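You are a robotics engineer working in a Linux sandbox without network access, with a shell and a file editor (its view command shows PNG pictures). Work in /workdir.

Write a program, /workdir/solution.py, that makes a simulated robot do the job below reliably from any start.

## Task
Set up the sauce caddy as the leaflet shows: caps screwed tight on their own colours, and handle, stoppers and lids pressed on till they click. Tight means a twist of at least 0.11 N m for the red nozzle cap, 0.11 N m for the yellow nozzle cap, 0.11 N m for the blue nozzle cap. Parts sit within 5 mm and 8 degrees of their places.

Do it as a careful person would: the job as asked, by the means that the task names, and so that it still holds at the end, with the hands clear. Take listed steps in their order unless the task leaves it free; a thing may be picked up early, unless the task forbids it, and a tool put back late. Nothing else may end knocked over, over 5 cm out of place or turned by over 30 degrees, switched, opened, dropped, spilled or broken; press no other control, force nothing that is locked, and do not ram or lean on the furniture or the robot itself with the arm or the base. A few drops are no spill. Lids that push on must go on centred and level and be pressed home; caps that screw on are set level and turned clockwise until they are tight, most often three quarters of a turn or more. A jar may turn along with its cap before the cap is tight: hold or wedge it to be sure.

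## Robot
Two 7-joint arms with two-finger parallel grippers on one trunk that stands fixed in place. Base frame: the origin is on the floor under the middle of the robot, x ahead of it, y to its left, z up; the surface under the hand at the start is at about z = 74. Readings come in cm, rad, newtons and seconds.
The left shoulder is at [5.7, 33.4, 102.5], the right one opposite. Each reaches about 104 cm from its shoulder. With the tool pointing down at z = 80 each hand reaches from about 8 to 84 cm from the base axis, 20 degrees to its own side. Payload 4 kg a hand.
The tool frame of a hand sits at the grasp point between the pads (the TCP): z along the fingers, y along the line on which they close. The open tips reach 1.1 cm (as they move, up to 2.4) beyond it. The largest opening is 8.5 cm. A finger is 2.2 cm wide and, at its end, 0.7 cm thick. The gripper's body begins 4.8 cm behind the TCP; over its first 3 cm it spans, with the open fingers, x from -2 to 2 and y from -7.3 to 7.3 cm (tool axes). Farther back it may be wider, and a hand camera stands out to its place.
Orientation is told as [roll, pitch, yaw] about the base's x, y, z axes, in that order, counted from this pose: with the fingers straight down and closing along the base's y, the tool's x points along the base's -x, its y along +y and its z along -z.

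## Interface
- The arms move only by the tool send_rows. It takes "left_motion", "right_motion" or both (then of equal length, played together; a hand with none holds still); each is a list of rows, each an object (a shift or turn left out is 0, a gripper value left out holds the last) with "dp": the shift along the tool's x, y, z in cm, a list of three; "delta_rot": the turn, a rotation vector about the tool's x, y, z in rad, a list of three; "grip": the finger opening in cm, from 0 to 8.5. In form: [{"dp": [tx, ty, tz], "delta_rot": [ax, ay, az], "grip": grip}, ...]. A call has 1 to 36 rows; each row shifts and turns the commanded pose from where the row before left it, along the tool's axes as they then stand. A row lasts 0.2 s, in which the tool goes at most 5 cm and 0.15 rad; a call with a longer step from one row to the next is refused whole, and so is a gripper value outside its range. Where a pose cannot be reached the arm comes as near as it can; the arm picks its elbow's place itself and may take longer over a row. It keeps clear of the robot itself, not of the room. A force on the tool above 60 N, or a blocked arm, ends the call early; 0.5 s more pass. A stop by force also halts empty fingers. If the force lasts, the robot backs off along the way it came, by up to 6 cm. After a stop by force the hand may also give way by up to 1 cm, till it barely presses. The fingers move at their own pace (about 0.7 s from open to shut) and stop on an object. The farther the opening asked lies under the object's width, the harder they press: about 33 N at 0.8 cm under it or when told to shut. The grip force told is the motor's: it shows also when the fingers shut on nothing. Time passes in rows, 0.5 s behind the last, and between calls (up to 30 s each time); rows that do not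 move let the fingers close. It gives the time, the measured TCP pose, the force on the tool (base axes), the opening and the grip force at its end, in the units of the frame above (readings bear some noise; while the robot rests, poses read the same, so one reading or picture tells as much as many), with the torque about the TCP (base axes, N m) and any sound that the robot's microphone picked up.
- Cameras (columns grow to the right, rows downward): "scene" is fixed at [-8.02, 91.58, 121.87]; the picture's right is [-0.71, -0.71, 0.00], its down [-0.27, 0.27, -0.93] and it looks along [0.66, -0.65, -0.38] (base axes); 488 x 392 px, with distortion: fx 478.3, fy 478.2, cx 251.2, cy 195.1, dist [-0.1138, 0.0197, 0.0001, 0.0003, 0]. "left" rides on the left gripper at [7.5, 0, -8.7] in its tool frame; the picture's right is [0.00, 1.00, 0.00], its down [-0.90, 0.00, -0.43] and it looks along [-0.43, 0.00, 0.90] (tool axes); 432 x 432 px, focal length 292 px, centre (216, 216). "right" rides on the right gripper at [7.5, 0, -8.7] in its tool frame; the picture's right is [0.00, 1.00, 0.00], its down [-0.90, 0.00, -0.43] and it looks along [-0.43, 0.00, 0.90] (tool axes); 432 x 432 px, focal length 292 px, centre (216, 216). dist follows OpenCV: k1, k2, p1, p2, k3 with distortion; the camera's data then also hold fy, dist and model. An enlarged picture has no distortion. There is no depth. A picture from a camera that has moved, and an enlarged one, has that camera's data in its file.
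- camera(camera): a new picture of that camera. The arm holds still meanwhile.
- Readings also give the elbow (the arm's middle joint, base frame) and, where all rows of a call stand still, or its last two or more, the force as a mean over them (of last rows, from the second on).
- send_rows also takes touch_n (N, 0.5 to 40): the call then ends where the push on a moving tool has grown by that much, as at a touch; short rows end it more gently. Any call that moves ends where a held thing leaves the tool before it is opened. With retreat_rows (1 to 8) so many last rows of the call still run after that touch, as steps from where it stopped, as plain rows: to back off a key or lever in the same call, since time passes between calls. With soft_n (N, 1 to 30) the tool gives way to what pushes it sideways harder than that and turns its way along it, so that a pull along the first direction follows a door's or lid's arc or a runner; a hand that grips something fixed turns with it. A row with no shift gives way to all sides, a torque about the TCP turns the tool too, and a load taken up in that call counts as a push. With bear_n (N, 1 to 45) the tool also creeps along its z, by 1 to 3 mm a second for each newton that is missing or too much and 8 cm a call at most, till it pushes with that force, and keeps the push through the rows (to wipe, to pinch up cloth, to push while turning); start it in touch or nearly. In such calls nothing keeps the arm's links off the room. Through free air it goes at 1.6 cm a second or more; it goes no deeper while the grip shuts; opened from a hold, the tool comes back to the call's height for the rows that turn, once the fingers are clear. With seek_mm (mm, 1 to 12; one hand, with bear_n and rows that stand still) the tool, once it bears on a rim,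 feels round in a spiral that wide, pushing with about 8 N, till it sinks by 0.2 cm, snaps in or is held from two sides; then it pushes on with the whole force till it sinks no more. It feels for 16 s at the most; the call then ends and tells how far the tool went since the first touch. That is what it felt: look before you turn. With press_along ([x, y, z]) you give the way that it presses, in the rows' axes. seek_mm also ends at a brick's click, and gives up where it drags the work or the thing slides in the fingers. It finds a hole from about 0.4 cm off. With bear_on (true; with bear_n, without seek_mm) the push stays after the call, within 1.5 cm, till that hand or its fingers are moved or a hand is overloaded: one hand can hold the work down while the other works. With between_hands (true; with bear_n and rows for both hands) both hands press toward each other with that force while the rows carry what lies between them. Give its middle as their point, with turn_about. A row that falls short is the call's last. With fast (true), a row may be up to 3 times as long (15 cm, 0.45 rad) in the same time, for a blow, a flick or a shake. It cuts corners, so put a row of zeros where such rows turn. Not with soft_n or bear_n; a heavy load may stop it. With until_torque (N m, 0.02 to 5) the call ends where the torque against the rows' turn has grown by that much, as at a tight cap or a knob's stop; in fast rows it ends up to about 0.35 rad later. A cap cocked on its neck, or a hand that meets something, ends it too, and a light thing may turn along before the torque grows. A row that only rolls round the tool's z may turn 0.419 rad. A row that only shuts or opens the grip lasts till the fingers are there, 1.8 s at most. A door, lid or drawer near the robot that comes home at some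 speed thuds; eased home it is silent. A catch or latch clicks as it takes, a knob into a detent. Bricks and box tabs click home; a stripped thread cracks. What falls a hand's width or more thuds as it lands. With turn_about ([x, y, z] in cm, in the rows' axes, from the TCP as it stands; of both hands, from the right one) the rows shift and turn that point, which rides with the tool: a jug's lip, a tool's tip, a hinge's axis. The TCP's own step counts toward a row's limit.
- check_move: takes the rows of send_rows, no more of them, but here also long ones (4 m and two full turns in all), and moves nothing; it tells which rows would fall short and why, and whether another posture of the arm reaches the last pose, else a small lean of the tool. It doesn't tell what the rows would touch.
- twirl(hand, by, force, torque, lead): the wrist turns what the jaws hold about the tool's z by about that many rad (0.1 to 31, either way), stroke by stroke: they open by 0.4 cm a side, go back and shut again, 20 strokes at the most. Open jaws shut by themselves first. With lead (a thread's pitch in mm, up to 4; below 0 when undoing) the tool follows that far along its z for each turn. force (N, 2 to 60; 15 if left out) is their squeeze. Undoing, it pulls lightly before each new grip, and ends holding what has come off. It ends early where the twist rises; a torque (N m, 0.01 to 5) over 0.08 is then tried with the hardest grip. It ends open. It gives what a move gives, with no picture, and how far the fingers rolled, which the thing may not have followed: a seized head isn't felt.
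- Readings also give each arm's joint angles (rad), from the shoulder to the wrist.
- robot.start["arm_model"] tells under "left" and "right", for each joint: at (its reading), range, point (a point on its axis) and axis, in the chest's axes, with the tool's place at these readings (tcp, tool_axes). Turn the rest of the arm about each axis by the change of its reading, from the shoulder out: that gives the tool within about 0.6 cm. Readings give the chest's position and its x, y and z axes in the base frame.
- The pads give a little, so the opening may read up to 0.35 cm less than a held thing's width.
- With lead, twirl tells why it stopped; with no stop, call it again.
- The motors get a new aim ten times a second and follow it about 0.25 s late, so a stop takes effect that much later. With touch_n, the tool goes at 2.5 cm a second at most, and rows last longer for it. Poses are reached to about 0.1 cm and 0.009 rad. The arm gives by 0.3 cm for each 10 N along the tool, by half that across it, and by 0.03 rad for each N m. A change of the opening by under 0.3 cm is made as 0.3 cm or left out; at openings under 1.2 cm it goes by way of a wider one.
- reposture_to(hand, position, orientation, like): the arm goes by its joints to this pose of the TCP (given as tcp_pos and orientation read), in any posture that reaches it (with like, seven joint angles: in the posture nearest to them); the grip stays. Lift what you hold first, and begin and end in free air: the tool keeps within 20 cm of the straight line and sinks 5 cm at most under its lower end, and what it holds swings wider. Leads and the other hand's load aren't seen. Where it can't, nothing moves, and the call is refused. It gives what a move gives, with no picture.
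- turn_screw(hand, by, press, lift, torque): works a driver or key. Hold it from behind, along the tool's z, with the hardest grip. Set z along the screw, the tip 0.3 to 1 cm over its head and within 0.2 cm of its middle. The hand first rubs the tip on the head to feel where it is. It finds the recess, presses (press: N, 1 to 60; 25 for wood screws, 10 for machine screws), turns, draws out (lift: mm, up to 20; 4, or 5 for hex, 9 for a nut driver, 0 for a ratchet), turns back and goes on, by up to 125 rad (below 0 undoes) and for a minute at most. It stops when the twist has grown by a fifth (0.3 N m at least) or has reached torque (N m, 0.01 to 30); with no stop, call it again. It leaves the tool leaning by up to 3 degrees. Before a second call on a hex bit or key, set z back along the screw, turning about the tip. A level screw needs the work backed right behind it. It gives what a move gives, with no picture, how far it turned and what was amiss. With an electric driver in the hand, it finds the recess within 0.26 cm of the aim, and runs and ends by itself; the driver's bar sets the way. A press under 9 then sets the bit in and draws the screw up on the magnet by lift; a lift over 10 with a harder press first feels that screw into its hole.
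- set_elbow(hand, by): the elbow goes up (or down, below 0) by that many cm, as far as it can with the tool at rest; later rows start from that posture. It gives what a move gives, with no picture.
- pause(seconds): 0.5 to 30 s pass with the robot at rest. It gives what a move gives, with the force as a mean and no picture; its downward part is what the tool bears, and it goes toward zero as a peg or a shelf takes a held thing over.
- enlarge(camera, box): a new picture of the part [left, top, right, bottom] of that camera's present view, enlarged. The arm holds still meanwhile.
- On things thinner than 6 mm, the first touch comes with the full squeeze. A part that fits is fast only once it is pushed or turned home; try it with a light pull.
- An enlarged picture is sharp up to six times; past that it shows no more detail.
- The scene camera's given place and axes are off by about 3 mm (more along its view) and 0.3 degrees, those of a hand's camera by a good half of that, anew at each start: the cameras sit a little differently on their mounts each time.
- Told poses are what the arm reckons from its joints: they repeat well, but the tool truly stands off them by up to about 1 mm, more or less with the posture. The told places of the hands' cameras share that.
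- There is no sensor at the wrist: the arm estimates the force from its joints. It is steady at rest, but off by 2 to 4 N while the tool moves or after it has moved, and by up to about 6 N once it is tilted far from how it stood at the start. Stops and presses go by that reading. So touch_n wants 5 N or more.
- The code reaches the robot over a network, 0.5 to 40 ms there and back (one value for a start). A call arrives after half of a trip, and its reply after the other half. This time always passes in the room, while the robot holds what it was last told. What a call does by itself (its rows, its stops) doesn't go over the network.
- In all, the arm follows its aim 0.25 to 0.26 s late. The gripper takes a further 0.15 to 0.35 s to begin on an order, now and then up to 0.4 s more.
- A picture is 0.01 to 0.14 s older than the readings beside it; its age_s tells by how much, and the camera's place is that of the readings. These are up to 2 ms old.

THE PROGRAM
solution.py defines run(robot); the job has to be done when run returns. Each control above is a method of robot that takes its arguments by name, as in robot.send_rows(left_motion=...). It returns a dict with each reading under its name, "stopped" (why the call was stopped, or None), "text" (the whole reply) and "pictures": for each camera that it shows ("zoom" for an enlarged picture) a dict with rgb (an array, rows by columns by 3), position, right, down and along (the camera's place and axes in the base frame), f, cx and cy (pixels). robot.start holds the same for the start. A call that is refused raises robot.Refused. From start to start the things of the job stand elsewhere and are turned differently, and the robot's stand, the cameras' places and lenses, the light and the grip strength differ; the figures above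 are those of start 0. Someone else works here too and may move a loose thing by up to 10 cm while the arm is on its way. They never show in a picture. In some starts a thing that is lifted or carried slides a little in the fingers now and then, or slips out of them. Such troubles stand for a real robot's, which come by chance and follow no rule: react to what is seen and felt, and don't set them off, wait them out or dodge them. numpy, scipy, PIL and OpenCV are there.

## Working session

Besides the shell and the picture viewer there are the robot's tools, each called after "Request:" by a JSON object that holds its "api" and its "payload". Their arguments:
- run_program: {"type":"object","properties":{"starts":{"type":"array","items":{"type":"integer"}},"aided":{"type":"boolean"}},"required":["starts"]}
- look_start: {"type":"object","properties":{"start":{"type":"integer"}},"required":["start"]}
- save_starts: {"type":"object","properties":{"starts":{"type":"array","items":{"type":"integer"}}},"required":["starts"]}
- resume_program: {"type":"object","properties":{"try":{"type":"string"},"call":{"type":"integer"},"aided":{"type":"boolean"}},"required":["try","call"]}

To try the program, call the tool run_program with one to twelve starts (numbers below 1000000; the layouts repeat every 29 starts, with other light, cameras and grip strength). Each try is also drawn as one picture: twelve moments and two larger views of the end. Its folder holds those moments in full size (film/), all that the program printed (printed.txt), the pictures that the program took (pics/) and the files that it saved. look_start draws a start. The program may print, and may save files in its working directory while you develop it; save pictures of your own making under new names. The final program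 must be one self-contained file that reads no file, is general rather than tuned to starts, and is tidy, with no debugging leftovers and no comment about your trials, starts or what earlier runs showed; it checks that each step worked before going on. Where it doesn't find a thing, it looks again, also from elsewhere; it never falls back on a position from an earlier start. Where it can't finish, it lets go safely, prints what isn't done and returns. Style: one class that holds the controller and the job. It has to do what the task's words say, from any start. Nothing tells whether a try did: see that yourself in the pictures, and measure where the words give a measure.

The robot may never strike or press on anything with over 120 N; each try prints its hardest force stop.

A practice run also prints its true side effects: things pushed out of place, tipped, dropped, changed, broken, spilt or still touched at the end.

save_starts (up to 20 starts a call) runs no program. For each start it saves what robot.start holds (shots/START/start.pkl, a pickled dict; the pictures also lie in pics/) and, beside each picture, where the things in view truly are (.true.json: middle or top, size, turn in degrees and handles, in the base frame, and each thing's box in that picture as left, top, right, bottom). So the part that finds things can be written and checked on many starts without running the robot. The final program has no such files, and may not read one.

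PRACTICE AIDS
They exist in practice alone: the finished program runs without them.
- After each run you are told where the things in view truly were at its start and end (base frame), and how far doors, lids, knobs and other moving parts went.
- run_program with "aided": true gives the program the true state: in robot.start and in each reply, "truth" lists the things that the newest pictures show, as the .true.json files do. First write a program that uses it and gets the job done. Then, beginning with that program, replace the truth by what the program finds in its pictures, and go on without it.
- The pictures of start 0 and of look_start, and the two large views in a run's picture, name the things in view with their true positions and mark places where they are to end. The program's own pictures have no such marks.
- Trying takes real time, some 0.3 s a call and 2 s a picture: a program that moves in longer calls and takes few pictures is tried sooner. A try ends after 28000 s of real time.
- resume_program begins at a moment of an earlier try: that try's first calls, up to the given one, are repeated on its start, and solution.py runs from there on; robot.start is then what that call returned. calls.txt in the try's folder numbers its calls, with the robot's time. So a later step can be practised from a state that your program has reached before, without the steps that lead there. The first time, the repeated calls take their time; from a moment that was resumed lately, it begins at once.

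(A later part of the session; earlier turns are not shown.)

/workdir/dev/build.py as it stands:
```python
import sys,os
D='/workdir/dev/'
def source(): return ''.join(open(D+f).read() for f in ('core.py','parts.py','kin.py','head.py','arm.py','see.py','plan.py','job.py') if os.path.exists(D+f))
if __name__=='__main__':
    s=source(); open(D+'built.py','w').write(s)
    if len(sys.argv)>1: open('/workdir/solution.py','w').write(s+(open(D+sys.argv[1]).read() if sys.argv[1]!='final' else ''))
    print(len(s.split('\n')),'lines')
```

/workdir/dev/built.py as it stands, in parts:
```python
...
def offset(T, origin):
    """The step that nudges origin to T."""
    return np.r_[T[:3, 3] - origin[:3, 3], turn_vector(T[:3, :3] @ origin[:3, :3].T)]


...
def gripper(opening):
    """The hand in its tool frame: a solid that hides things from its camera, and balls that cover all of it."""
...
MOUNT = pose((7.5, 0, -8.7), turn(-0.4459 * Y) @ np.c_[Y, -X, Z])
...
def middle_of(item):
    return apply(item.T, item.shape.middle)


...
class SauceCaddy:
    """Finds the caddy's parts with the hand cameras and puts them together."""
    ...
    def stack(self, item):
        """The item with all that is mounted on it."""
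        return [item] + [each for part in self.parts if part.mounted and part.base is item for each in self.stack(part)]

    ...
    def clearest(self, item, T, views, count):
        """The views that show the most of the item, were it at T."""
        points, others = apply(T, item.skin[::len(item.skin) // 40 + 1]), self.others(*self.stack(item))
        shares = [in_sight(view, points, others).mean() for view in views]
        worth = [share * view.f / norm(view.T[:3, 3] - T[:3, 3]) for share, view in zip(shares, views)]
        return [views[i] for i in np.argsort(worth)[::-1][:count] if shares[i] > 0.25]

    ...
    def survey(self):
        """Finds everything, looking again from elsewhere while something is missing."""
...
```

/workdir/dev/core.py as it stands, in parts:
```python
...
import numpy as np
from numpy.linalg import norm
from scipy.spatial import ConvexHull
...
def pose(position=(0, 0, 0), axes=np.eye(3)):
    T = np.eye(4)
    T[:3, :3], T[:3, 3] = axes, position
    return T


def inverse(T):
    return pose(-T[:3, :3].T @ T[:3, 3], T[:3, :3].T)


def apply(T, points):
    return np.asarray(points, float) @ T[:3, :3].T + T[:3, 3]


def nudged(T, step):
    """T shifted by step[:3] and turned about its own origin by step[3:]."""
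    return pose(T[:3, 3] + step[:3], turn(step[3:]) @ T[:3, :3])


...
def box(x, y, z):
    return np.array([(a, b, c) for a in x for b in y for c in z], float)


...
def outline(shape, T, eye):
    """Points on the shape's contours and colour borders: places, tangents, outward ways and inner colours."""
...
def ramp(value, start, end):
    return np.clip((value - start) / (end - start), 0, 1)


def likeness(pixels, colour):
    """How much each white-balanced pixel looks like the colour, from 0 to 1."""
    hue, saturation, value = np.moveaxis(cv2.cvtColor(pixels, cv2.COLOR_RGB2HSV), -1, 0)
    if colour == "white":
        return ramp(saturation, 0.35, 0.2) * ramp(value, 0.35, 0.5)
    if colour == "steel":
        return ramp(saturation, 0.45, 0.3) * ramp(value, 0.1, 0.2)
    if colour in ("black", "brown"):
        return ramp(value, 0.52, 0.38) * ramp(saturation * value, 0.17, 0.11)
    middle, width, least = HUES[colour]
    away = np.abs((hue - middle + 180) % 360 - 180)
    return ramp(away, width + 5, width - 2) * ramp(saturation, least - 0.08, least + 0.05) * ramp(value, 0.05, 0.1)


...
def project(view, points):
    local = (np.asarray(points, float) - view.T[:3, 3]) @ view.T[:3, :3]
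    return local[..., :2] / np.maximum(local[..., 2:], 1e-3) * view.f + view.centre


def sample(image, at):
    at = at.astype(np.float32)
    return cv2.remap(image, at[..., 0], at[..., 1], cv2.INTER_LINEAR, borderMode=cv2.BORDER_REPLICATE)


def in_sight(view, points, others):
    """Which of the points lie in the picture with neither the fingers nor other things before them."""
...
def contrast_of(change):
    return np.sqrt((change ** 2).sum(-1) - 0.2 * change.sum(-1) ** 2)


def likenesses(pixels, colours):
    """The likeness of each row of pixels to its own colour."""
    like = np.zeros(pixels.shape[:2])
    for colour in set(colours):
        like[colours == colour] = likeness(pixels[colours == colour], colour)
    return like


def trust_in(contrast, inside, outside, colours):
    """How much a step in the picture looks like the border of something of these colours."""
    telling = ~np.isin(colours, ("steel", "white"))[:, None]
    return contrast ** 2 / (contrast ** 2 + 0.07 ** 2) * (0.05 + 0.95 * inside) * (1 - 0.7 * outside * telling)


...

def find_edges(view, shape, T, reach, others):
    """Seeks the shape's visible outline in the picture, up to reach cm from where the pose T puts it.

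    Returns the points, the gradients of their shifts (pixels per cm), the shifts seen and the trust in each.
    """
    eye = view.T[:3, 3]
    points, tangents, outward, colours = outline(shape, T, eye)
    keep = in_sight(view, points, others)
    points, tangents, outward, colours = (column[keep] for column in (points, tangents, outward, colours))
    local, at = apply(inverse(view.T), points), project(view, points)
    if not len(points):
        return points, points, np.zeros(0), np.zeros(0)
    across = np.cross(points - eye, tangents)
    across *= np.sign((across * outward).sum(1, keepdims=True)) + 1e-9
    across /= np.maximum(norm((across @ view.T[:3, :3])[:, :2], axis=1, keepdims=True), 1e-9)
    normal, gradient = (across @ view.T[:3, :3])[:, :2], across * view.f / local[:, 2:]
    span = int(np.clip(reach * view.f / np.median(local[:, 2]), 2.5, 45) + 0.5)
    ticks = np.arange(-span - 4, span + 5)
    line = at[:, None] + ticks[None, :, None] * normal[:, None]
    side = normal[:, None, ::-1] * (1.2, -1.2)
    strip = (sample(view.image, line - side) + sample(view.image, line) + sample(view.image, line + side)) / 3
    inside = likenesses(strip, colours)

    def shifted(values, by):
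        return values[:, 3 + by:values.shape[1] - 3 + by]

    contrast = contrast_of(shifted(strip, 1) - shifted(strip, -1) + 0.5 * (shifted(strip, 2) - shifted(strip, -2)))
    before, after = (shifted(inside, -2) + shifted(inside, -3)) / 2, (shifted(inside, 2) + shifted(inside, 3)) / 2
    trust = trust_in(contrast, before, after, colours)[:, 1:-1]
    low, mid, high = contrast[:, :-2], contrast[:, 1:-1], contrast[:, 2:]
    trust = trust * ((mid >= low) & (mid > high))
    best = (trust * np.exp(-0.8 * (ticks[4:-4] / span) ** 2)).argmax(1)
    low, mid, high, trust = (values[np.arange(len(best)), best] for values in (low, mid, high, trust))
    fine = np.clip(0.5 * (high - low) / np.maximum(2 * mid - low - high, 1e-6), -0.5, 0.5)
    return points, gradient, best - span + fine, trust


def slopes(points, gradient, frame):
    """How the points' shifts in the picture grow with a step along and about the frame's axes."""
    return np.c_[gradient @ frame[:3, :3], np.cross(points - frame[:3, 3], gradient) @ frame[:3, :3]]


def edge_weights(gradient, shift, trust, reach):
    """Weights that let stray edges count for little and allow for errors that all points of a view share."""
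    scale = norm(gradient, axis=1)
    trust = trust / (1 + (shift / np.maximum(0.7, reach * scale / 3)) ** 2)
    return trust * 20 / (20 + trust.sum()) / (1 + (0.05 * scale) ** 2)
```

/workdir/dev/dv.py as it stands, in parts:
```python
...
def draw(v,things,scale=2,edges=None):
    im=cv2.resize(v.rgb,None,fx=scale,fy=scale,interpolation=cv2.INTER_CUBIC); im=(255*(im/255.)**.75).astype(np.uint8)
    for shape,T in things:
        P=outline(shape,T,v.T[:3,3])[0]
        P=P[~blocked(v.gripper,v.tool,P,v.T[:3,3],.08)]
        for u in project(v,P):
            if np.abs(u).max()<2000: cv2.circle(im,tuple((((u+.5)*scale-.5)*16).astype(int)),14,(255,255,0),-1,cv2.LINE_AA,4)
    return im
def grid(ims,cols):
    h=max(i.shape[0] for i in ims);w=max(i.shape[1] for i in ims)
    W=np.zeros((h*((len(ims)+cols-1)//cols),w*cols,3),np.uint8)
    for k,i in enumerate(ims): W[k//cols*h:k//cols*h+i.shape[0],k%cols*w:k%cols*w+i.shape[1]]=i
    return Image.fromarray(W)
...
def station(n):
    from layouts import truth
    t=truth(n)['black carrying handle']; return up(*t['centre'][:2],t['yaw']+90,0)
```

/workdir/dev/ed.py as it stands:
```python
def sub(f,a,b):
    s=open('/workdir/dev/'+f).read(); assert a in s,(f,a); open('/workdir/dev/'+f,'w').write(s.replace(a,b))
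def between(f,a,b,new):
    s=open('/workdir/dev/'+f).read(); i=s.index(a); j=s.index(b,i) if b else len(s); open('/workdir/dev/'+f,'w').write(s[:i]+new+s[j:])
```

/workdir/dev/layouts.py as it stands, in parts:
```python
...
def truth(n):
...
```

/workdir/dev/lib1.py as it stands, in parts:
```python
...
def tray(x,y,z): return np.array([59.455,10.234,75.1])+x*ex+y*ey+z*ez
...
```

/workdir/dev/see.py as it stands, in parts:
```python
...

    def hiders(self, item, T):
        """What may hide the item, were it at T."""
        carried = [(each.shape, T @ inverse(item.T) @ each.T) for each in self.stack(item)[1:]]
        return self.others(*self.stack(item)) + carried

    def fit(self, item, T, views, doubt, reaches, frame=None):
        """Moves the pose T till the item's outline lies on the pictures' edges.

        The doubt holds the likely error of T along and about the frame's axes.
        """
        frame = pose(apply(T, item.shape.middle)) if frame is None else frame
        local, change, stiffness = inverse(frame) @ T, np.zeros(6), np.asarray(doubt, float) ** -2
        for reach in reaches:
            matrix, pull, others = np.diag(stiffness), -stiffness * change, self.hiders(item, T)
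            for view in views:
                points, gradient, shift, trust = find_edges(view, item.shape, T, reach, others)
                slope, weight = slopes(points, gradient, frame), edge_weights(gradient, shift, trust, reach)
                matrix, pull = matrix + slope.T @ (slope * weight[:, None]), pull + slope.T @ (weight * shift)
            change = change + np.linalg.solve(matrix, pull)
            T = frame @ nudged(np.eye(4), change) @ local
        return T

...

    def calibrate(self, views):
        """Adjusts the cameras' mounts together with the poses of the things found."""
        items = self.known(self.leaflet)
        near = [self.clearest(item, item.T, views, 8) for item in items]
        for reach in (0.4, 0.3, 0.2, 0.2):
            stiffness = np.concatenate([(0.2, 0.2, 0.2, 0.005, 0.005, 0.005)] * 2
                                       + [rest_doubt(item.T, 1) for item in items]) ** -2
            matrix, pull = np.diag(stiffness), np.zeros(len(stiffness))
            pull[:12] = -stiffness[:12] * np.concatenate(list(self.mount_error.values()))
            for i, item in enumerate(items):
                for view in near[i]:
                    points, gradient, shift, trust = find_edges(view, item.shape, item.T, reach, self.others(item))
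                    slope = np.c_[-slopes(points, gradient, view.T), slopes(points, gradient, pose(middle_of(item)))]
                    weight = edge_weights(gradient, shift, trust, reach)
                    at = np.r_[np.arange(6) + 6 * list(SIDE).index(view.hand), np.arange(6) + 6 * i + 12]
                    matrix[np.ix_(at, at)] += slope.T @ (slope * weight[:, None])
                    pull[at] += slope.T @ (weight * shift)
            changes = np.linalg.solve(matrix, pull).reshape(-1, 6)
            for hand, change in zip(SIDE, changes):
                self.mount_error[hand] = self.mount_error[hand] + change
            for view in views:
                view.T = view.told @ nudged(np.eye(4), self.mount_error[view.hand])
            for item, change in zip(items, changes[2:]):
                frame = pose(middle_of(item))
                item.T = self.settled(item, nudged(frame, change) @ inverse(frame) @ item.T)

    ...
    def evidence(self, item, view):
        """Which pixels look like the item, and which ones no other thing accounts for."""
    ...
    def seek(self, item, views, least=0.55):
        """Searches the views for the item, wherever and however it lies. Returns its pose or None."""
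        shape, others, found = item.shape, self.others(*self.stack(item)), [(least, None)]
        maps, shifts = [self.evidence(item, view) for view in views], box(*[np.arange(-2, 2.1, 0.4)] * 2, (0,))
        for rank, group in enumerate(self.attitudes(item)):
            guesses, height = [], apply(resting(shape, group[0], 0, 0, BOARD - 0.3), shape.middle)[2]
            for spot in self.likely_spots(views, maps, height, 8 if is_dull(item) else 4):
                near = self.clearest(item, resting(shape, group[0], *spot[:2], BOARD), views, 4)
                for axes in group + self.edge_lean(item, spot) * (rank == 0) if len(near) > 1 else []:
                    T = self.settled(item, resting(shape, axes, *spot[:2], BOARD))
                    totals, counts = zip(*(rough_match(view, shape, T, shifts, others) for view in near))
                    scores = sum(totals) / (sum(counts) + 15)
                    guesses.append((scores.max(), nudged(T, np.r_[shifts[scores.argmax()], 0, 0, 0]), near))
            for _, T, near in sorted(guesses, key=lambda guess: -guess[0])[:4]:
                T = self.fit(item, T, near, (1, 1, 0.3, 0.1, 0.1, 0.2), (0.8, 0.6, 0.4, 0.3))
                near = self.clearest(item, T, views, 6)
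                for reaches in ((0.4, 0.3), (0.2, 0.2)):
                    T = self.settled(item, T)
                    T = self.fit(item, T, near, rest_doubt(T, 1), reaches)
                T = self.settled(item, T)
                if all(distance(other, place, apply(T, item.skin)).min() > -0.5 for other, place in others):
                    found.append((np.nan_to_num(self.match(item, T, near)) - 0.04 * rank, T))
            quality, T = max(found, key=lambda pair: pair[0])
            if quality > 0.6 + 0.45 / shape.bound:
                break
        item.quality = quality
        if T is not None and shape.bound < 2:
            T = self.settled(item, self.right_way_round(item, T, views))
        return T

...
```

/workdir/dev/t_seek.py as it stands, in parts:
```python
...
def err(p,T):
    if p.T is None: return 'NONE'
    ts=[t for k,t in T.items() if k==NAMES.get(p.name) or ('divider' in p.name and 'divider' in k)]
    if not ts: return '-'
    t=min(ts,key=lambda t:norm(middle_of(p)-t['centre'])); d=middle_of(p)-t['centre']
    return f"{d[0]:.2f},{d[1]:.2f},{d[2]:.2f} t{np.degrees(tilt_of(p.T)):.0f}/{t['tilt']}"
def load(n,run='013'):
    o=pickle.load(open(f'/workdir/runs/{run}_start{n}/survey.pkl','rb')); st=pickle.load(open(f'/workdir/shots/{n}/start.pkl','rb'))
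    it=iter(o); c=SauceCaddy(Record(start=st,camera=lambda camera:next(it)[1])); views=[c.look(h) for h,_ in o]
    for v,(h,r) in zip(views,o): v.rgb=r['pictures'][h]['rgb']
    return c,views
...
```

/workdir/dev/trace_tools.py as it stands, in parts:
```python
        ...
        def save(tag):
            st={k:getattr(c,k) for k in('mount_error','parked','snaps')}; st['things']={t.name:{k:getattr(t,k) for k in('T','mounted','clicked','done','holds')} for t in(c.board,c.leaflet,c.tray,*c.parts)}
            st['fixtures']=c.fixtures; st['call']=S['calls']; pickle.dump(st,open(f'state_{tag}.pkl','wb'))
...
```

```bash
cd /workdir/runs/014_start2 && sed -n 1326,1436p log.txt | cut -c1-250
```

```text
        #1191 send_ l n2  t1954 [61.78 -0.77 90.41|t5 y142] w3.76 F[-2.1, -2.0, -3.2] q3,5,6,7=[-0.7, 0.6, 1.3, -0.2] 
        #1193 send_ l n6 {'touch_n': 7} t1956 [61.80 -0.81 89.30|t5 y142] w3.76 F[-1.1, -2.6, -1.9] q3,5,6,7=[-0.7, 0.6, 1.3, -0.2] stopped in row 5 (left hand): the force on the tool changed by as much as was asked; the commanded pose now lies on th
        #1194 send_ l n5 {'bear_n': 10, 'seek_mm': 4} t1973 [61.86 -0.79 89.21|t5 y141] w3.76 F[-2.3, -0.3, 4.6] q3,5,6,7=[-0.6, 0.6, 1.3, -0.2] the left tool went since the first touch: [0.07, 0.02, -0.05]
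        #1195 send_ l n5 {'bear_n': 2} t1975 [61.75 -0.81 89.22|t5 y142] w3.76 F[-0.9, -0.1, 0.1] q3,5,6,7=[-0.6, 0.6, 1.2, -0.2] 
      > release left True @2325s
        #1196 send_ l n1  t1976 [61.79 -0.90 89.12|t5 y142] w4.64 F[-2.8, -0.4, 0.6] q3,5,6,7=[-0.6, 0.5, 1.3, -0.2] 
        #1198 send_ l n7  t1978 [61.19 -0.47 97.16|t5 y142] w4.64 F[-2.3, -0.5, -0.7] q3,5,6,7=[-0.6, 0.5, 1.4, -0.1] 
        #1199 camera
        = refit red cap True m0.53 [61.86 -0.95 86.30|t0 y142] err -0.14,0.05,-0.30 t0/0 
  > screw red cap @2328s
    > start_thread red cap @2328s
      = best_stroke {hand=left tool=[61.86 -0.95 88.90|t0 y142] arc=1.75 cost=0.60} 0.5s
      > park right @2329s
      #1201 send_ l n2  t1979 [61.80 -0.94 96.87|t0 y142] w4.64 F[-1.6, -1.4, 1.5] q3,5,6,7=[-0.6, 0.5, 1.6, -0.1] 
      #1202 camera
      = refit red cap True m0.63 [61.85 -0.93 86.30|t0 y142] err -0.15,0.07,-0.30 t0/0 
      #1204 send_ l n10 {'touch_n': 10} t1983 [61.86 -0.90 88.86|t0 y142] w4.64 F[-1.7, -1.0, 0.7] q3,5,6,7=[-0.6, 0.5, 1.4, -0.1] 
      #1205 send_ l n1  t1985 [61.86 -0.91 88.88|t0 y142] w3.76 F[-1.6, -1.1, 0.8] q3,5,6,7=[-0.6, 0.5, 1.4, -0.1] 
      #1206 send_ l n36  t1993 [61.87 -0.90 88.93|t0 y122] w4.64 F[-1.0, -1.1, 0.6] q3,5,6,7=[-0.7, 0.6, 1.4, 0.2] 
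      #1207 send_ l n4  t1994 [61.86 -0.87 88.93|t0 y142] w4.64 F[-2.1, -1.1, 1.3] q3,5,6,7=[-0.6, 0.5, 1.4, -0.1] 
      #1208 send_ l n2  t1995 [61.85 -0.91 88.82|t0 y142] w4.64 F[-2.2, -0.3, -0.6] q3,5,6,7=[-0.6, 0.5, 1.4, -0.1] 
      #1209 send_ l n1  t1997 [61.83 -0.92 88.72|t0 y142] w3.76 F[-3.0, -1.5, -0.5] q3,5,6,7=[-0.6, 0.5, 1.4, -0.1] 
      #1210 send_ l n36  t2005 [61.84 -0.98 88.79|t0 y122] w4.64 F[-1.8, -1.5, -0.3] q3,5,6,7=[-0.7, 0.6, 1.4, 0.2] 
      #1211 send_ l n4  t2006 [61.89 -0.91 88.74|t0 y142] w4.64 F[-2.4, -0.9, -0.5] q3,5,6,7=[-0.6, 0.5, 1.4, -0.1] 
      #1212 send_ l n1  t2008 [61.88 -0.93 88.76|t0 y142] w3.8 F[-2.6, -1.3, 0.4] q3,5,6,7=[-0.6, 0.5, 1.4, -0.1] 
      #1213 send_ l n36  t2016 [61.94 -0.98 88.79|t0 y122] w4.56 F[-0.6, -0.5, 0.8] q3,5,6,7=[-0.7, 0.6, 1.4, 0.2] 
      #1214 send_ l n4  t2017 [61.90 -0.98 88.75|t0 y142] w4.56 F[-3.1, 0.1, 0.0] q3,5,6,7=[-0.6, 0.5, 1.4, -0.1] 
      #1215 send_ l n2  t2018 [61.84 -0.86 88.64|t0 y142] w4.56 F[-1.3, 0.4, -0.2] q3,5,6,7=[-0.6, 0.5, 1.4, -0.1] 
      #1217 send_ l n5  t2020 [61.78 -0.99 96.68|t0 y142] w4.56 F[-2.8, -0.6, -0.5] q3,5,6,7=[-0.6, 0.5, 1.6, -0.1] 
    > pick chilli bottle {hand=left width=3.78 tilt=0 tool=[62.00 -0.97 88.62|t0 y32] local=[0.00 0.00 13.42|t0 y-0] cost=0.23 goal=[61.75 -1.49 75.19|t0 y12]} @2395s
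      > park right @2395s
      #1219 send_ l n19  t2025 [61.96 -1.00 96.64|t0 y32] w4.56 F[-1.7, 0.0, -2.0] q3,5,6,7=[-0.9, 0.7, 1.7, 1.8] 
      #1220 camera
      = refit chilli bottle True m0.67 [61.85 -0.96 75.20|t0 y152] err -0.06,0.04,-0.35 t0/0 
      #1222 send_ l n11 {'touch_n': 10} t2029 [61.82 -0.93 88.56|t0 y31] w4.56 F[-1.2, -0.4, 0.1] q3,5,6,7=[-0.9, 0.8, 1.5, 1.7] 
      #1223 send_ l n1  t2031 [61.81 -0.96 88.60|t0 y31] w3.76 F[-1.0, -0.5, -0.7] q3,5,6,7=[-0.9, 0.8, 1.5, 1.7] 
      #1225 send_ l n6  t2033 [61.83 -0.90 93.35|t0 y32] w3.76 F[-1.9, 0.5, -3.7] q3,5,6,7=[-0.9, 0.7, 1.6, 1.8] 
    = pick True 13.6s
    > tighten left red cap @2408s
      #1227 send_ l n11  t2036 [48.15 0.83 106.16|t0 y30] w3.76 F[-1.8, -1.8, -1.5] q3,5,6,7=[-1.0, 0.6, 1.6, 1.6] 
      #1228 camera
      = refit_load chilli bottle True m0.75 [48.65 1.16 93.24|t4 y150] err 0.01,0.07,0.07 t4/0 [-0.62 0.04 12.92|t5 y-121]
      #1230 send_ r n27  t2042 [46.70 -7.87 97.38|t87 y-100] w8.51 F[-1.5, 5.8, 5.4] q3,5,6,7=[-1.4, -0.4, 0.2, 2.2] 
      #1231 camera
      = refit chilli bottle True m0.88 [48.20 0.90 93.25|t0 y154] err -0.07,-0.24,0.13 t0/0 
      #1233 send_ r n10 {'touch_n': 10} t2046 [48.05 -0.21 97.92|t87 y-100] w8.51 F[-0.9, 4.2, 4.9] q3,5,6,7=[-1.5, -0.4, 0.0, 2.2] 
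      #1234 send_ r n2  t2046 [47.94 -0.31 97.94|t87 y-100] w8.51 F[-0.8, 4.6, 5.0] q3,5,6,7=[-1.5, -0.4, 0.0, 2.2] 
      #1235 send_ r n1  t2048 [47.97 -0.35 97.92|t87 y-100] w4.64 F[-0.8, 4.2, 4.9] q3,5,6,7=[-1.5, -0.4, 0.0, 2.2] 
      #1236 send_ l n1  t2050 [48.16 0.82 106.20|t0 y29] w6.33 F[-1.5, -1.4, -0.2] q3,5,6,7=[-1.0, 0.6, 1.6, 1.6] 
      #1238 send_ l n5  t2051 [47.82 0.22 109.52|t3 y29] w6.33 F[-1.4, -1.8, 0.1] q3,5,6,7=[-1.0, 0.6, 1.8, 1.6] 
      #1239 twirl l n0 {'by': 9, 'force': 15, 'torque': 0.25, 'lead': 3.3000000000000003} t2088 [48.15 0.57 109.54|t3 y51] w1.41 F[-2.3, -0.5, 0.4] q3,5,6,7=[-0.7, 0.5, 1.8, 1.3] fingers rolled: 2.601 strokes: 4 stopped: it turns too hard, or the str
      > twist_test left @2489s
        #1240 send_ l n1  t2089 [48.15 0.57 109.54|t3 y51] w3.48 F[-2.3, -0.4, 0.4] q3,5,6,7=[-0.7, 0.5, 1.8, 1.3] 
        #1241 pause M [0.05, -0.26, 0.04] [-0.69, 0.02, -0.38] 
        #1242 send_ l n2  t2091 [48.16 0.57 109.54|t3 y49] w3.48 F[-0.7, -1.0, 1.0] q3,5,6,7=[-0.7, 0.5, 1.8, 1.4] 
        #1243 pause M [0.22, -0.09, 0.18] [-0.7, 0.02, -0.37] 
        #1244 send_ l n2  t2093 [48.16 0.57 109.54|t3 y47] w3.48 F[-0.4, -0.7, 0.7] q3,5,6,7=[-0.7, 0.5, 1.8, 1.4] 
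        #1245 pause M [0.16, 0.02, 0.07] [-0.7, 0.02, -0.38] 
        #1246 send_ l n2  t2095 [48.18 0.56 109.56|t3 y45] w3.48 F[-1.0, -0.6, 0.1] q3,5,6,7=[-0.8, 0.5, 1.8, 1.4] 
        #1247 pause M [0.17, -0.07, 0.07] [-0.66, -0.04, -0.4] 
        #1248 send_ l n2  t2097 [48.18 0.58 109.56|t3 y42] w3.48 F[-1.5, 0.2, -0.2] q3,5,6,7=[-0.8, 0.5, 1.8, 1.5] 
        #1249 pause M [0.07, -0.23, 0.19] [-0.6, 0.01, -0.37] 
        #1250 send_ l n2  t2099 [48.17 0.55 109.56|t3 y40] w3.48 F[-1.6, 0.5, -0.7] q3,5,6,7=[-0.8, 0.5, 1.8, 1.5] 
        #1251 pause M [-0.07, -0.13, 0.1] [-0.61, 0.0, -0.38] 
        #1252 send_ l n2  t2101 [48.17 0.56 109.56|t3 y38] w3.48 F[-1.1, 0.2, -0.1] q3,5,6,7=[-0.8, 0.5, 1.8, 1.5] 
        #1253 pause M [0.13, -0.17, 0.0] [-0.6, 0.0, -0.39] 
        #1254 send_ l n1  t2103 [48.18 0.55 109.56|t3 y38] w5.79 F[-1.1, 0.2, -0.1] q3,5,6,7=[-0.8, 0.5, 1.8, 1.5] 
      = twist_test 0.01 18.9s
      #1255 twirl l n0 {'by': 9, 'force': 15, 'torque': 0.25, 'lead': 3.3000000000000003} t2180 [48.23 0.55 110.33|t4 y96] w1.41 F[-1.1, 0.7, 0.6] q3,5,6,7=[-0.4, 0.3, 1.8, 0.7] fingers rolled: 8.151 strokes: 6 stopped: it turns too hard, or the stro
      > twist_test left @2605s
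        #1256 send_ l n1  t2181 [48.24 0.55 110.33|t4 y96] w3.48 F[-1.2, 0.7, 0.6] q3,5,6,7=[-0.4, 0.3, 1.8, 0.7] 
        #1257 pause M [-0.02, -0.11, -0.02] [-0.62, 0.05, -0.45] 
        #1258 send_ l n2  t2184 [48.24 0.55 110.34|t4 y94] w3.48 F[-1.7, -1.1, 0.4] q3,5,6,7=[-0.4, 0.3, 1.8, 0.7] 
        #1259 pause M [0.01, -0.08, 0.01] [-0.61, 0.06, -0.44] 
        #1260 send_ l n2  t2186 [48.24 0.54 110.36|t4 y91] w3.48 F[-1.0, -0.4, 0.6] q3,5,6,7=[-0.4, 0.3, 1.8, 0.7] 
        #1261 pause M [0.15, -0.06, 0.15] [-0.61, 0.06, -0.44] 
        #1262 send_ l n2  t2188 [48.26 0.53 110.35|t4 y89] w3.48 F[-1.7, -0.4, 0.9] q3,5,6,7=[-0.4, 0.3, 1.8, 0.8] 
        #1263 pause M [-0.01, -0.2, 0.18] [-0.62, 0.06, -0.45] 
        #1264 send_ l n2  t2190 [48.19 0.52 110.29|t4 y87] w3.48 F[-0.7, -0.8, 0.7] q3,5,6,7=[-0.4, 0.3, 1.8, 0.8] 
        #1265 pause M [0.07, -0.06, 0.14] [-0.55, -0.04, -0.49] 
        #1266 send_ l n2  t2191 [48.20 0.52 110.31|t4 y84] w3.48 F[-2.1, -0.3, 0.4] q3,5,6,7=[-0.4, 0.3, 1.8, 0.9] 
        #1267 pause M [0.1, -0.27, 0.1] [-0.55, -0.04, -0.49] 
        #1268 send_ l n2  t2193 [48.21 0.52 110.30|t4 y82] w3.48 F[-0.8, -0.9, -0.2] q3,5,6,7=[-0.4, 0.3, 1.8, 0.9] 
        #1269 pause M [0.14, 0.06, 0.15] [-0.55, -0.04, -0.49] 
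        #1270 send_ l n1  t2196 [48.21 0.51 110.30|t4 y82] w5.79 F[-0.8, -1.0, -0.1] q3,5,6,7=[-0.4, 0.3, 1.8, 0.9] 
      = twist_test 0.04 20.3s
      #1271 twirl l n0 {'by': 9, 'force': 15, 'torque': 0.25, 'lead': 3.3000000000000003} t2227 [48.24 0.55 110.34|t4 y47] w1.27 F[-0.4, -0.4, 0.5] q3,5,6,7=[-0.5, 0.4, 1.8, 1.5] fingers rolled: 0.419 strokes: 3 stopped: it turns too hard, or the str
      > twist_test left @2666s
        #1272 send_ l n1  t2228 [48.24 0.55 110.34|t4 y47] w3.48 F[-0.4, -0.4, 0.5] q3,5,6,7=[-0.5, 0.4, 1.8, 1.5] 
        #1273 pause M [0.01, -0.03, 0.07] [-0.55, 0.12, -0.44] 
        #1274 send_ l n2  t2230 [48.24 0.56 110.34|t4 y45] w3.48 F[-0.4, -0.3, 0.0] q3,5,6,7=[-0.5, 0.4, 1.8, 1.5] 
        #1275 pause M [0.16, -0.01, -0.03] [-0.56, 0.12, -0.44] 
        #1276 send_ l n2  t2232 [48.25 0.55 110.34|t4 y42] w3.48 F[-0.5, 0.0, 1.8] q3,5,6,7=[-0.6, 0.4, 1.8, 1.5] 
        #1277 pause M [0.03, 0.02, 0.17] [-0.56, 0.12, -0.44] 
        #1278 send_ l n2  t2234 [48.28 0.54 110.33|t4 y40] w3.48 F[-2.3, -0.8, 1.0] q3,5,6,7=[-0.6, 0.4, 1.8, 1.6] 
        #1279 pause M [0.07, -0.26, -0.02] [-0.4, 0.1, -0.3] 
        #1280 send_ l n2  t2236 [48.27 0.53 110.35|t4 y38] w3.48 F[-2.2, -1.7, 0.9] q3,5,6,7=[-0.6, 0.4, 1.8, 1.6] 
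        #1281 pause M [0.24, -0.32, 0.13] [-0.39, 0.1, -0.31] 
        #1282 send_ l n2  t2238 [48.27 0.53 110.35|t4 y35] w3.48 F[-0.3, -0.7, -0.8] q3,5,6,7=[-0.6, 0.4, 1.8, 1.7] 
        #1283 pause M [0.24, 0.06, 0.03] [-0.41, 0.1, -0.31] 
        #1284 send_ l n2  t2240 [48.23 0.53 110.26|t4 y33] w3.48 F[-1.4, -0.5, 0.7] q3,5,6,7=[-0.6, 0.4, 1.8, 1.7] 
        #1285 pause M [0.12, -0.11, -0.05] [-0.4, 0.09, -0.33] 
        #1286 send_ l n1  t2242 [48.24 0.52 110.28|t4 y33] w5.79 F[-1.4, -0.4, 0.6] q3,5,6,7=[-0.6, 0.4, 1.8, 1.7] 
      = twist_test -0.11 19.1s
      #1287 CHECK left hand would fall short: row 5 (row 5: joint 6 at its end (1 is at the shoulder); short by 0.6 cm and 0.0 rad; no clear posture reaches the last pose from here; it does with the tool turned by [-0.227, -0.14, 0.0] rad about the b
    ! tighten RuntimeError("a pose is out of the left arm's reach")
  ! screw RuntimeError("a pose is out of the left arm's reach")
  > recover @2686s
    #1289 send_ l n5  t2244 [48.19 0.56 115.36|t4 y33] w5.79 F[-1.6, -1.1, 0.6] q3,5,6,7=[-0.6, 0.4, 2.0, 1.7] 
    > place right None @2688s
    ! place RuntimeError('the chilli bottle cannot be put down as it is held')
```

```bash
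cd /workdir/dev && cat t_seek.py ed.py layouts.py; ls ../runs/014_start2/pics | head -8; ls ../runs/014_start2/pics | wc -l; cat ../runs/014_start2/pics/$(ls ../runs/014_start2/pics | grep json | sed -n 5p); head -5 ../runs/014_start2/calls.txt; du -sh ../runs; df -h /workdir | tail -1
```

```text
import sys,pickle,time; sys.path.insert(0,'/workdir/dev')
from built import *
from layouts import truth
import dv
NAMES={'peanut bottle':'peanut sauce bottle','chilli bottle':'chilli sauce bottle','soy bottle':'sweet soy sauce bottle','handle':'black carrying handle','shaker':'steel pepper shaker','green jar':'green topping jar','pink jar':'pink topping jar','green lid':'green jar lid'}
for c in('red','yellow','blue'): NAMES[c+' cap']=c+' nozzle cap'; NAMES[c+' stopper']=c+' tip stopper'
def err(p,T):
    if p.T is None: return 'NONE'
    ts=[t for k,t in T.items() if k==NAMES.get(p.name) or ('divider' in p.name and 'divider' in k)]
    if not ts: return '-'
    t=min(ts,key=lambda t:norm(middle_of(p)-t['centre'])); d=middle_of(p)-t['centre']
    return f"{d[0]:.2f},{d[1]:.2f},{d[2]:.2f} t{np.degrees(tilt_of(p.T)):.0f}/{t['tilt']}"
def load(n,run='013'):
    o=pickle.load(open(f'/workdir/runs/{run}_start{n}/survey.pkl','rb')); st=pickle.load(open(f'/workdir/shots/{n}/start.pkl','rb'))
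    it=iter(o); c=SauceCaddy(Record(start=st,camera=lambda camera:next(it)[1])); views=[c.look(h) for h,_ in o]
    for v,(h,r) in zip(views,o): v.rgb=r['pictures'][h]['rgb']
    return c,views
def report(c,n):
    T=truth(n); b=offset(c.board.T,dv.station(n)@pose((-7,26.5,74)))
    print(n,'tray',round(c.tray.quality,2),'board',b[[0,1,5]].round(2),'leaflet',round(c.leaflet.quality,2),apply(inverse(dv.station(n)),c.leaflet.T[:3,3]).round(1))
    print(' | '.join(f"{p.name} q{p.quality:.2f} {err(p,T)}" for p in c.parts))
if __name__=='__main__':
  for n in map(int,sys.argv[1:]):
    c,views=load(n); t=time.time(); c.tray.T=c.seek(c.tray,views,.4); c.calibrate(views); c.find_board(views); c.find_leaflet(views); t1=time.time()
    c.find_parts(views,.55); t2=time.time(); c.calibrate(views); t3=time.time()
    for p in c.parts:
        if p.T is not None: p.quality=c.match(p,p.T,c.clearest(p,p.T,views,6))
    c.find_parts(views,.4); report(c,n); print('t',np.diff([t,t1,t2,t3,time.time()]).round(),*[(v*[1,1,1,57,57,57]).round(2) for v in c.mount_error.values()])
    dv.grid([dv.draw(v,c.others(),1) for v in [views[i] for i in (1,5,12)]],3).save(f'/tmp/s{n}.png')
def sub(f,a,b):
    s=open('/workdir/dev/'+f).read(); assert a in s,(f,a); open('/workdir/dev/'+f,'w').write(s.replace(a,b))
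def between(f,a,b,new):
    s=open('/workdir/dev/'+f).read(); i=s.index(a); j=s.index(b,i) if b else len(s); open('/workdir/dev/'+f,'w').write(s[:i]+new+s[j:])
import json,glob,numpy as np
def truth(n):
    T={}
    for c in ('scene','left','right'):
        for t in json.load(open(f'/workdir/shots/{n}/pics/000_{c}.true.json'))['things']:
            k=t['name']
            if 'divider' in k:
                if k in T and np.hypot(*(np.array(T[k]['centre'])-t['centre'])[:2])>1: k+=' 2'
            T[k]=t
    return T
000_left.json
000_left.png
000_right.json
000_right.png
000_scene.json
000_scene.png
001_left.json
001_left.png
546
{"position": [22.58, -58.0, 116.28], "right": [0.0005, 1.0, -0.0006], "down": [0.9031, -0.0002, 0.4294], "along": [0.4294, -0.0007, -0.9031], "f": 292.0, "cx": 216.0, "cy": 216.0, "age_s": 0.13}1 0.3 s camera
2 0.3 s camera
3 0.4 s check_move
4 8.1 s send_rows
5 10.0 s send_rows
282M	../runs
/dev/vda        252G  1.7G   80G   3% /
```

```bash
cd /workdir/dev && ls ../runs/014_start2/pics | grep png | head -12 | tr '\n' ' '; grep -c camera ../runs/014_start2/calls.txt
cat > /tmp/e1.py <<'EOF'
import sys; sys.path.insert(0,'/workdir/dev')
from ed import *
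sub('core.py','''def inverse(T):
    return pose(-T[:3, :3].T @ T[:3, 3], T[:3, :3].T)


''','')
sub('core.py','from numpy.linalg import norm','from numpy.linalg import inv as inverse, norm')
sub('core.py','return ramp(value, 0.52, 0.38) * ramp(saturation * value, 0.17, 0.11)','return ramp(value, 0.68, 0.5) * ramp(saturation * value, 0.17, 0.11)')
between('core.py','def find_edges(','def slopes(','''def find_edges(view, shape, T, reach, others):
    """Seeks the shape's visible outline in the picture, up to reach cm from where the pose T puts it.

    Returns the points, the gradients of their shifts (pixels per cm), the shifts seen, each one's weight in a fit,
    how well it confirms the pose and its say in that. Points along one edge share their errors, so they share a say.
    """
    eye = view.T[:3, 3]
    points, tangents, outward, colours = outline(shape, T, eye)
    keep = in_sight(view, points, others)
    points, tangents, outward, colours = (column[keep] for column in (points, tangents, outward, colours))
    local, at = apply(inverse(view.T), points), project(view, points)
    if not len(points):
        return Record(points=points, gradient=points, **dict.fromkeys(("shift", "weight", "confirmed", "say"), np.zeros(0)))
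    across = np.cross(points - eye, tangents)
    across *= np.sign((across * outward).sum(1, keepdims=True)) + 1e-9
    across /= np.maximum(norm((across @ view.T[:3, :3])[:, :2], axis=1, keepdims=True), 1e-9)
    normal, scale = (across @ view.T[:3, :3])[:, :2], view.f / local[:, 2]
    span = int(np.clip(reach * np.median(scale), 2.5, 45) + 0.5)
    ticks = np.arange(-span - 4, span + 5)
    line = at[:, None] + ticks[None, :, None] * normal[:, None]
    side = normal[:, None, ::-1] * (1.2, -1.2)
    strip = (sample(view.image, line - side) + sample(view.image, line) + sample(view.image, line + side)) / 3
    inside = likenesses(strip, colours)

    def shifted(values, by):
        return values[:, 3 + by:values.shape[1] - 3 + by]

    contrast = contrast_of(shifted(strip, 1) - shifted(strip, -1) + 0.5 * (shifted(strip, 2) - shifted(strip, -2)))
    before, after = (shifted(inside, -2) + shifted(inside, -3)) / 2, (shifted(inside, 2) + shifted(inside, 3)) / 2
    trust = trust_in(contrast, before, after, colours)[:, 1:-1]
    low, mid, high = contrast[:, :-2], contrast[:, 1:-1], contrast[:, 2:]
    trust = trust * ((mid >= low) & (mid > high))
    best = (trust * np.exp(-0.8 * (ticks[4:-4] / span) ** 2)).argmax(1)
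    low, mid, high, trust = (values[np.arange(len(best)), best] for values in (low, mid, high, trust))
    shift = best - span + np.clip(0.5 * (high - low) / np.maximum(2 * mid - low - high, 1e-6), -0.5, 0.5)
    sector = (np.arctan2(normal[:, 1], normal[:, 0]) * 4 / np.pi).round().astype(int) % 8
    say = np.where(colours == "white", 0.5, 1)
    say = say / (1 + np.bincount(sector, say)[sector] / 4)
    weight = say * trust / (1 + (shift / np.maximum(0.7, reach * scale / 3)) ** 2) / (1 + (0.05 * scale) ** 2)
    confirmed = ramp(trust, 0.1, 0.3) / (1 + (shift / (0.8 + 0.07 * scale)) ** 4)
    return Record(points=points, gradient=across * scale[:, None], shift=shift, weight=weight, confirmed=confirmed, say=say)


''')
between('core.py','def slopes(',None,'''def slopes(edges, frame):
    """How the edges' shifts in the picture grow with a step along and about the frame's axes."""
    return np.c_[edges.gradient @ frame[:3, :3], np.cross(edges.points - frame[:3, 3], edges.gradient) @ frame[:3, :3]]
''')
between('see.py','    def hiders(','    def calibrate(','''    def edges(self, item, T, views, reach):
        """The edges that the views show of the item and of what is fixed on it, were it at T."""
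        fixed = [] if item is self.tray else self.stack(item)[1:]
        pieces = [(item.shape, T)] + [(each.shape, T @ inverse(item.T) @ each.T) for each in fixed]
        others = self.others(item, *fixed)
        return [find_edges(view, *piece, reach, others + pieces[:i] + pieces[i + 1:])
                for view in views for i, piece in enumerate(pieces)]

    def fit(self, item, T, views, doubt, reaches, frame=None):
        """Moves the pose T till the item's outline lies on the pictures' edges.

        The doubt holds the likely error of T along and about the frame's axes.
        """
        frame = pose(apply(T, item.shape.middle)) if frame is None else frame
        local, change, stiffness = inverse(frame) @ T, np.zeros(6), np.asarray(doubt, float) ** -2
        for reach in reaches:
            matrix, pull = np.diag(stiffness), -stiffness * change
            for edges in self.edges(item, T, views, reach):
                slope = slopes(edges, frame)
                matrix, pull = matrix + slope.T * edges.weight @ slope, pull + slope.T * edges.weight @ edges.shift
            change = change + np.linalg.solve(matrix, pull)
            T = frame @ nudged(np.eye(4), change) @ local
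        return T

    def match(self, item, T, views):
        """The share of the item's visible outline that the pictures confirm at T; nan if too little is in sight."""
        found = self.edges(item, T, views, 0.2)
        say = sum(edges.say.sum() for edges in found)
        return sum(edges.say @ edges.confirmed for edges in found) / say if say > 6 else np.nan

''')
sub('see.py','''                    points, gradient, shift, trust = find_edges(view, item.shape, item.T, reach, self.others(item))
                    slope = np.c_[-slopes(points, gradient, view.T), slopes(points, gradient, pose(middle_of(item)))]
                    weight = edge_weights(gradient, shift, trust, reach)
''','''                    edges = find_edges(view, item.shape, item.T, reach, self.others(item))
                    slope = np.c_[-slopes(edges, view.T), slopes(edges, pose(middle_of(item)))]
''')
sub('see.py','''slope.T @ (slope * weight[:, None])
                    pull[at] += slope.T @ (weight * shift)''','''slope.T * edges.weight @ slope
                    pull[at] += slope.T * edges.weight @ edges.shift''')
sub('see.py','''        maps, shifts = [self.evidence(item, view) for view in views], box(*[np.arange(-2, 2.1, 0.4)] * 2, (0,))
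''','''        maps, grain = [self.evidence(item, view) for view in views], max(shape.bound / 5, 1)
        shifts = box(*[np.arange(-2, 2.1, 0.4) * grain] * 2, (0,))
''')
sub('see.py','''(1, 1, 0.3, 0.1, 0.1, 0.2), (0.8, 0.6, 0.4, 0.3))''','''(1, 1, 0.3, 0.1, 0.1, 0.2), (0.8 * grain, 0.6 * grain, 0.5, 0.3))''')
EOF
python3 /tmp/e1.py && python3 build.py && (OMP_NUM_THREADS=1 python3 t_seek.py 1 7 14 > /tmp/a.txt 2>&1 & OMP_NUM_THREADS=1 python3 t_seek.py 18 15 3 > /tmp/b.txt 2>&1; wait; cat /tmp/a.txt /tmp/b.txt)
```

```text
000_left.png 000_right.png 000_scene.png 001_left.png 002_right.png 011_left.png 015_left.png 018_left.png 022_left.png 025_left.png 029_left.png 036_right.png 270
1578 lines
1 tray 0.79 board [0.02 0.01 0.  ] leaflet 4.5 [11.5 32.8 74.7]
left divider q0.87 0.07,-0.04,0.00 t0/0 | right divider q0.87 0.04,-0.09,0.00 t0/0 | handle q0.79 0.07,-0.07,0.00 t0/0 | peanut bottle q0.83 0.06,0.06,0.05 t0/0 | chilli bottle q0.81 -0.04,0.01,0.05 t0/0 | soy bottle q0.77 0.04,0.01,0.05 t0/0 | yellow cap q0.86 0.03,-0.00,0.00 t0/0 | red cap q0.81 0.00,-0.02,0.00 t0/0 | blue cap q0.88 -0.01,0.04,-0.02 t18/19 | yellow stopper q0.89 0.02,-0.05,0.02 t90/90 | red stopper q0.99 0.05,-0.04,0.00 t0/0 | blue stopper q0.91 -0.05,0.01,0.02 t90/90 | shaker q0.90 0.03,0.01,0.08 t90/91 | green jar q0.76 0.02,-0.01,0.00 t0/0 | pink jar q0.63 -0.03,-0.02,0.00 t0/0 | green lid q1.00 0.01,-0.06,0.00 t0/0 | pink lid q0.94 -
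t [ 2. 13.  1.  0.] [-0.02  0.01 -0.22  0.02  0.2  -0.06] [ 0.12 -0.09  0.4   0.   -0.02  0.08]
7 tray 0.5 board [ 0.1 -0.1 -0. ] leaflet 4.34 [11.7 27.8 74.7]
left divider q0.84 0.02,-0.06,0.00 t0/0 | right divider q0.78 -0.03,-0.09,0.00 t0/0 | handle q0.40 NONE | peanut bottle q0.40 NONE | chilli bottle q0.87 0.08,-0.02,0.05 t0/0 | soy bottle q0.78 0.02,-0.01,0.05 t0/0 | yellow cap q0.75 0.08,-0.04,0.00 t0/0 | red cap q0.90 0.07,0.03,-0.04 t17/18 | blue cap q0.93 0.07,-0.03,-0.04 t23/24 | yellow stopper q0.99 0.06,-0.02,0.00 t0/0 | red stopper q0.99 0.06,-0.02,0.00 t0/0 | blue stopper q1.00 0.10,-0.08,0.00 t0/0 | shaker q0.90 -0.00,0.01,0.00 t0/0 | green jar q0.76 0.01,-0.06,0.00 t0/0 | pink jar q0.80 -0.06,-0.01,0.04 t90/89 | green lid q0.97 0.01,-0.01,0.07 t16/15 | pink lid q0.95 -
t [ 2. 13.  1.  6.] [ 0.1   0.05 -0.41 -0.16 -0.08  0.05] [ 0.07  0.   -0.31  0.1   0.01  0.43]
14 tray 0.74 board [ 0.09  0.14 -0.  ] leaflet 4.93 [15.  30.2 74.7]
left divider q0.81 -0.31,0.01,0.00 t0/0 | right divider q0.95 -0.06,0.16,0.00 t0/0 | handle q0.77 -0.19,0.09,0.00 t0/0 | peanut bottle q0.81 -0.05,0.02,0.05 t0/0 | chilli bottle q0.79 0.01,0.06,0.05 t0/0 | soy bottle q0.85 -0.07,0.06,0.05 t0/0 | yellow cap q0.84 -0.01,0.01,0.00 t0/0 | red cap q0.86 -0.08,0.02,0.00 t0/0 | blue cap q0.93 0.00,0.10,0.05 t22/21 | yellow stopper q0.99 -0.02,0.06,0.00 t0/0 | red stopper q0.96 -0.07,0.09,0.00 t0/0 | blue stopper q0.98 -0.05,0.11,0.00 t0/0 | shaker q0.89 -0.14,0.12,0.00 t0/0 | green jar q0.79 -0.13,0.08,0.00 t0/0 | pink jar q0.69 -0.08,0.07,0.00 t0/0 | green lid q1.00 -0.12,0.07,0.00 t0/0 | pink lid q0.91 -
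t [ 1. 13.  1.  1.] [ 0.18 -0.05 -0.23 -0.05  0.18 -0.04] [-0.02 -0.08 -0.01 -0.08 -0.14  0.09]
18 tray 0.55 board [ 0.88 -0.15  0.02] leaflet 4.67 [12.1 13.3 74.7]
left divider q0.83 -0.04,-0.01,0.00 t0/0 | right divider q0.80 0.02,-0.10,0.00 t0/0 | handle q0.70 -0.07,-0.04,0.00 t0/0 | peanut bottle q0.84 0.02,0.01,0.05 t0/0 | chilli bottle q0.75 0.02,-0.08,0.05 t0/0 | soy bottle q0.77 -0.01,-0.06,0.05 t0/0 | yellow cap q0.86 -0.02,-0.02,0.00 t0/0 | red cap q0.87 0.01,-0.05,0.00 t0/0 | blue cap q0.86 -0.05,-0.04,0.00 t0/0 | yellow stopper q0.99 -0.05,-0.07,0.00 t0/0 | red stopper q0.98 -0.03,0.01,0.00 t0/0 | blue stopper q0.98 0.04,-0.03,0.00 t0/0 | shaker q0.86 -0.03,0.33,-0.02 t90/90 | green jar q0.77 -0.04,-0.06,0.00 t0/0 | pink jar q0.62 0.00,-0.07,0.00 t0/0 | green lid q0.99 0.02,-0.09,0.00 t0/0 | pink lid q0.98 -
t [ 2. 12.  1.  3.] [ 0.07 -0.2  -0.45  0.09  0.18 -0.01] [-0.04  0.14 -0.25 -0.03  0.12  0.08]
15 tray 0.66 board [-0.06 -0.18  0.  ] leaflet 4.81 [13.7 15.  74.7]
left divider q0.80 -0.02,-0.12,0.00 t0/0 | right divider q0.78 -0.10,-0.11,0.00 t0/0 | handle q0.71 -0.08,-0.10,0.00 t0/0 | peanut bottle q0.74 0.12,-0.08,0.18 t90/91 | chilli bottle q0.77 0.06,0.01,0.05 t0/0 | soy bottle q0.70 -0.01,-0.09,0.05 t0/0 | yellow cap q0.72 0.08,-0.05,0.00 t0/0 | red cap q0.83 0.17,0.02,0.00 t0/0 | blue cap q0.85 -0.09,-0.02,0.08 t24/22 | yellow stopper q0.97 0.03,0.01,0.00 t0/0 | red stopper q0.94 -0.01,-0.10,0.00 t0/0 | blue stopper q0.95 0.14,-0.01,0.00 t0/0 | shaker q0.95 -0.09,-0.08,0.00 t0/0 | green jar q0.69 -0.01,-0.09,0.00 t0/0 | pink jar q0.59 -0.06,-0.14,0.00 t0/0 | green lid q0.91 -0.05,-0.01,0.03 t15/14 | pink lid q0.89 -
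t [ 1. 18.  1.  2.] [-0.04  0.04  0.11  0.07 -0.15  0.05] [ 0.1  -0.12  0.23 -0.04  0.11  0.13]
3 tray 0.5 board [ 0.22  0.2  -0.  ] leaflet 4.64 [14.5 26.1 74.7]
left divider q0.86 -0.07,0.04,0.00 t0/0 | right divider q0.81 -0.11,0.08,0.00 t0/0 | handle q0.78 -0.04,0.04,0.00 t0/0 | peanut bottle q0.84 0.12,0.02,0.08 t90/91 | chilli bottle q0.98 0.06,0.03,0.08 t90/91 | soy bottle q0.83 0.04,0.04,0.05 t0/0 | yellow cap q0.87 0.01,0.01,0.00 t0/0 | red cap q0.93 0.02,0.05,-0.05 t22/23 | blue cap q0.86 0.02,0.10,0.00 t0/0 | yellow stopper q0.98 0.00,0.02,0.00 t0/0 | red stopper q0.95 -0.01,0.08,0.00 t0/0 | blue stopper q1.00 0.04,-0.00,0.00 t0/0 | shaker q0.93 -0.03,0.04,0.00 t0/0 | green jar q0.75 -0.02,0.11,0.00 t0/0 | pink jar q0.74 -0.02,0.12,0.00 t0/0 | green lid q1.00 -0.02,0.05,0.00 t0/0 | pink lid q0.92 -
t [ 2. 13.  1.  1.] [-0.21 -0.15  0.24  0.15 -0.14  0.01] [ 0.1  -0.06 -0.09 -0.13  0.13 -0.13]
```

```bash
cd /workdir/dev && cat > t_survey.py <<'EOF'
"""replays the survey's picture work on a run's saved views: t_survey.py RUNDIR..."""
import sys,pickle,time,re; sys.path.insert(0,'/workdir/dev')
from built import *
from t_seek import err,truth
import dv
def loadrun(d):
    n=int(re.search(r'start(\d+)',d)[1]); st=pickle.load(open(f'/workdir/shots/{n%29}/start.pkl','rb')); c=SauceCaddy(Record(start=st))
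    views=[Record(hand=h,told=T,T=T,f=292.,centre=np.array([215.5,215.5]),size=(432,432),tool=T@inverse(MOUNT),gripper=gripper(8.5),image=im.astype(np.float32)/100,rgb=(im*1.7).clip(0,255).astype(np.uint8)) for h,T,im in pickle.load(open(d+'/views.pkl','rb'))]
    return c,views,n
class Again(Exception): pass
def replay(c,views):
    first=iter(views); c.look=lambda h:next(first)
    def overview(vs,scatter):
        if scatter: raise Again
        vs.extend(views[2:])
    c.overview=overview
    try: c.survey()
    except Again: print('WOULD LOOK AGAIN')
if __name__=='__main__':
  for d in sys.argv[1:]:
    c,views,n=loadrun(d); t=time.time(); replay(c,views); T=truth(n%29); b=offset(c.board.T,dv.station(n%29)@pose((-7,26.5,74)))
    q=lambda p:np.nan if p.T is None else c.match(p,p.T,c.clearest(p,p.T,views,6))
    print(n,'%.0fs'%(time.time()-t),'tray',c.tray.T[:2,3].round(2),round(q(c.tray),2),'board',b[[0,1,5]].round(2),'leaflet',apply(inverse(dv.station(n%29)),c.leaflet.T[:3,3]).round(1))
    print(' | '.join(f"{p.name} q{q(p):.2f} {err(p,T)}" for p in c.parts))
    dv.grid([dv.draw(v,c.others(),1) for v in views[2:]],4).save(f'/tmp/s{n}.png')
EOF
OMP_NUM_THREADS=1 python3 t_survey.py ../runs/014_start2
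```

```text
2 22s tray [59.87 -7.25] 0.84 board [0. 0. 0.] leaflet [ 9.8 22.2 74.7]
left divider q0.87 -0.01,0.01,0.00 t0/0 | right divider q0.85 -0.05,-0.00,0.00 t0/0 | handle q0.67 -0.07,0.01,0.00 t0/0 | peanut bottle q0.76 -0.09,-0.04,0.05 t0/0 | chilli bottle q0.87 -0.05,-0.05,0.05 t0/0 | soy bottle q0.77 -0.03,-0.01,0.05 t0/0 | yellow cap q0.82 -0.10,-0.01,0.00 t0/0 | red cap q0.89 -0.12,0.02,0.00 t0/0 | blue cap q0.90 -0.07,0.01,0.02 t20/21 | yellow stopper q0.98 -0.07,-0.02,0.00 t0/0 | red stopper q0.98 -0.07,0.01,0.00 t0/0 | blue stopper q1.00 -0.16,-0.03,0.00 t0/0 | shaker q0.87 -0.07,0.04,0.00 t0/0 | green jar q0.76 -0.04,0.01,0.00 t0/0 | pink jar q0.61 0.02,-0.01,0.00 t0/0 | green lid q0.99 0.01,0.05,0.00 t0/0 | pink lid q0.97 -
```

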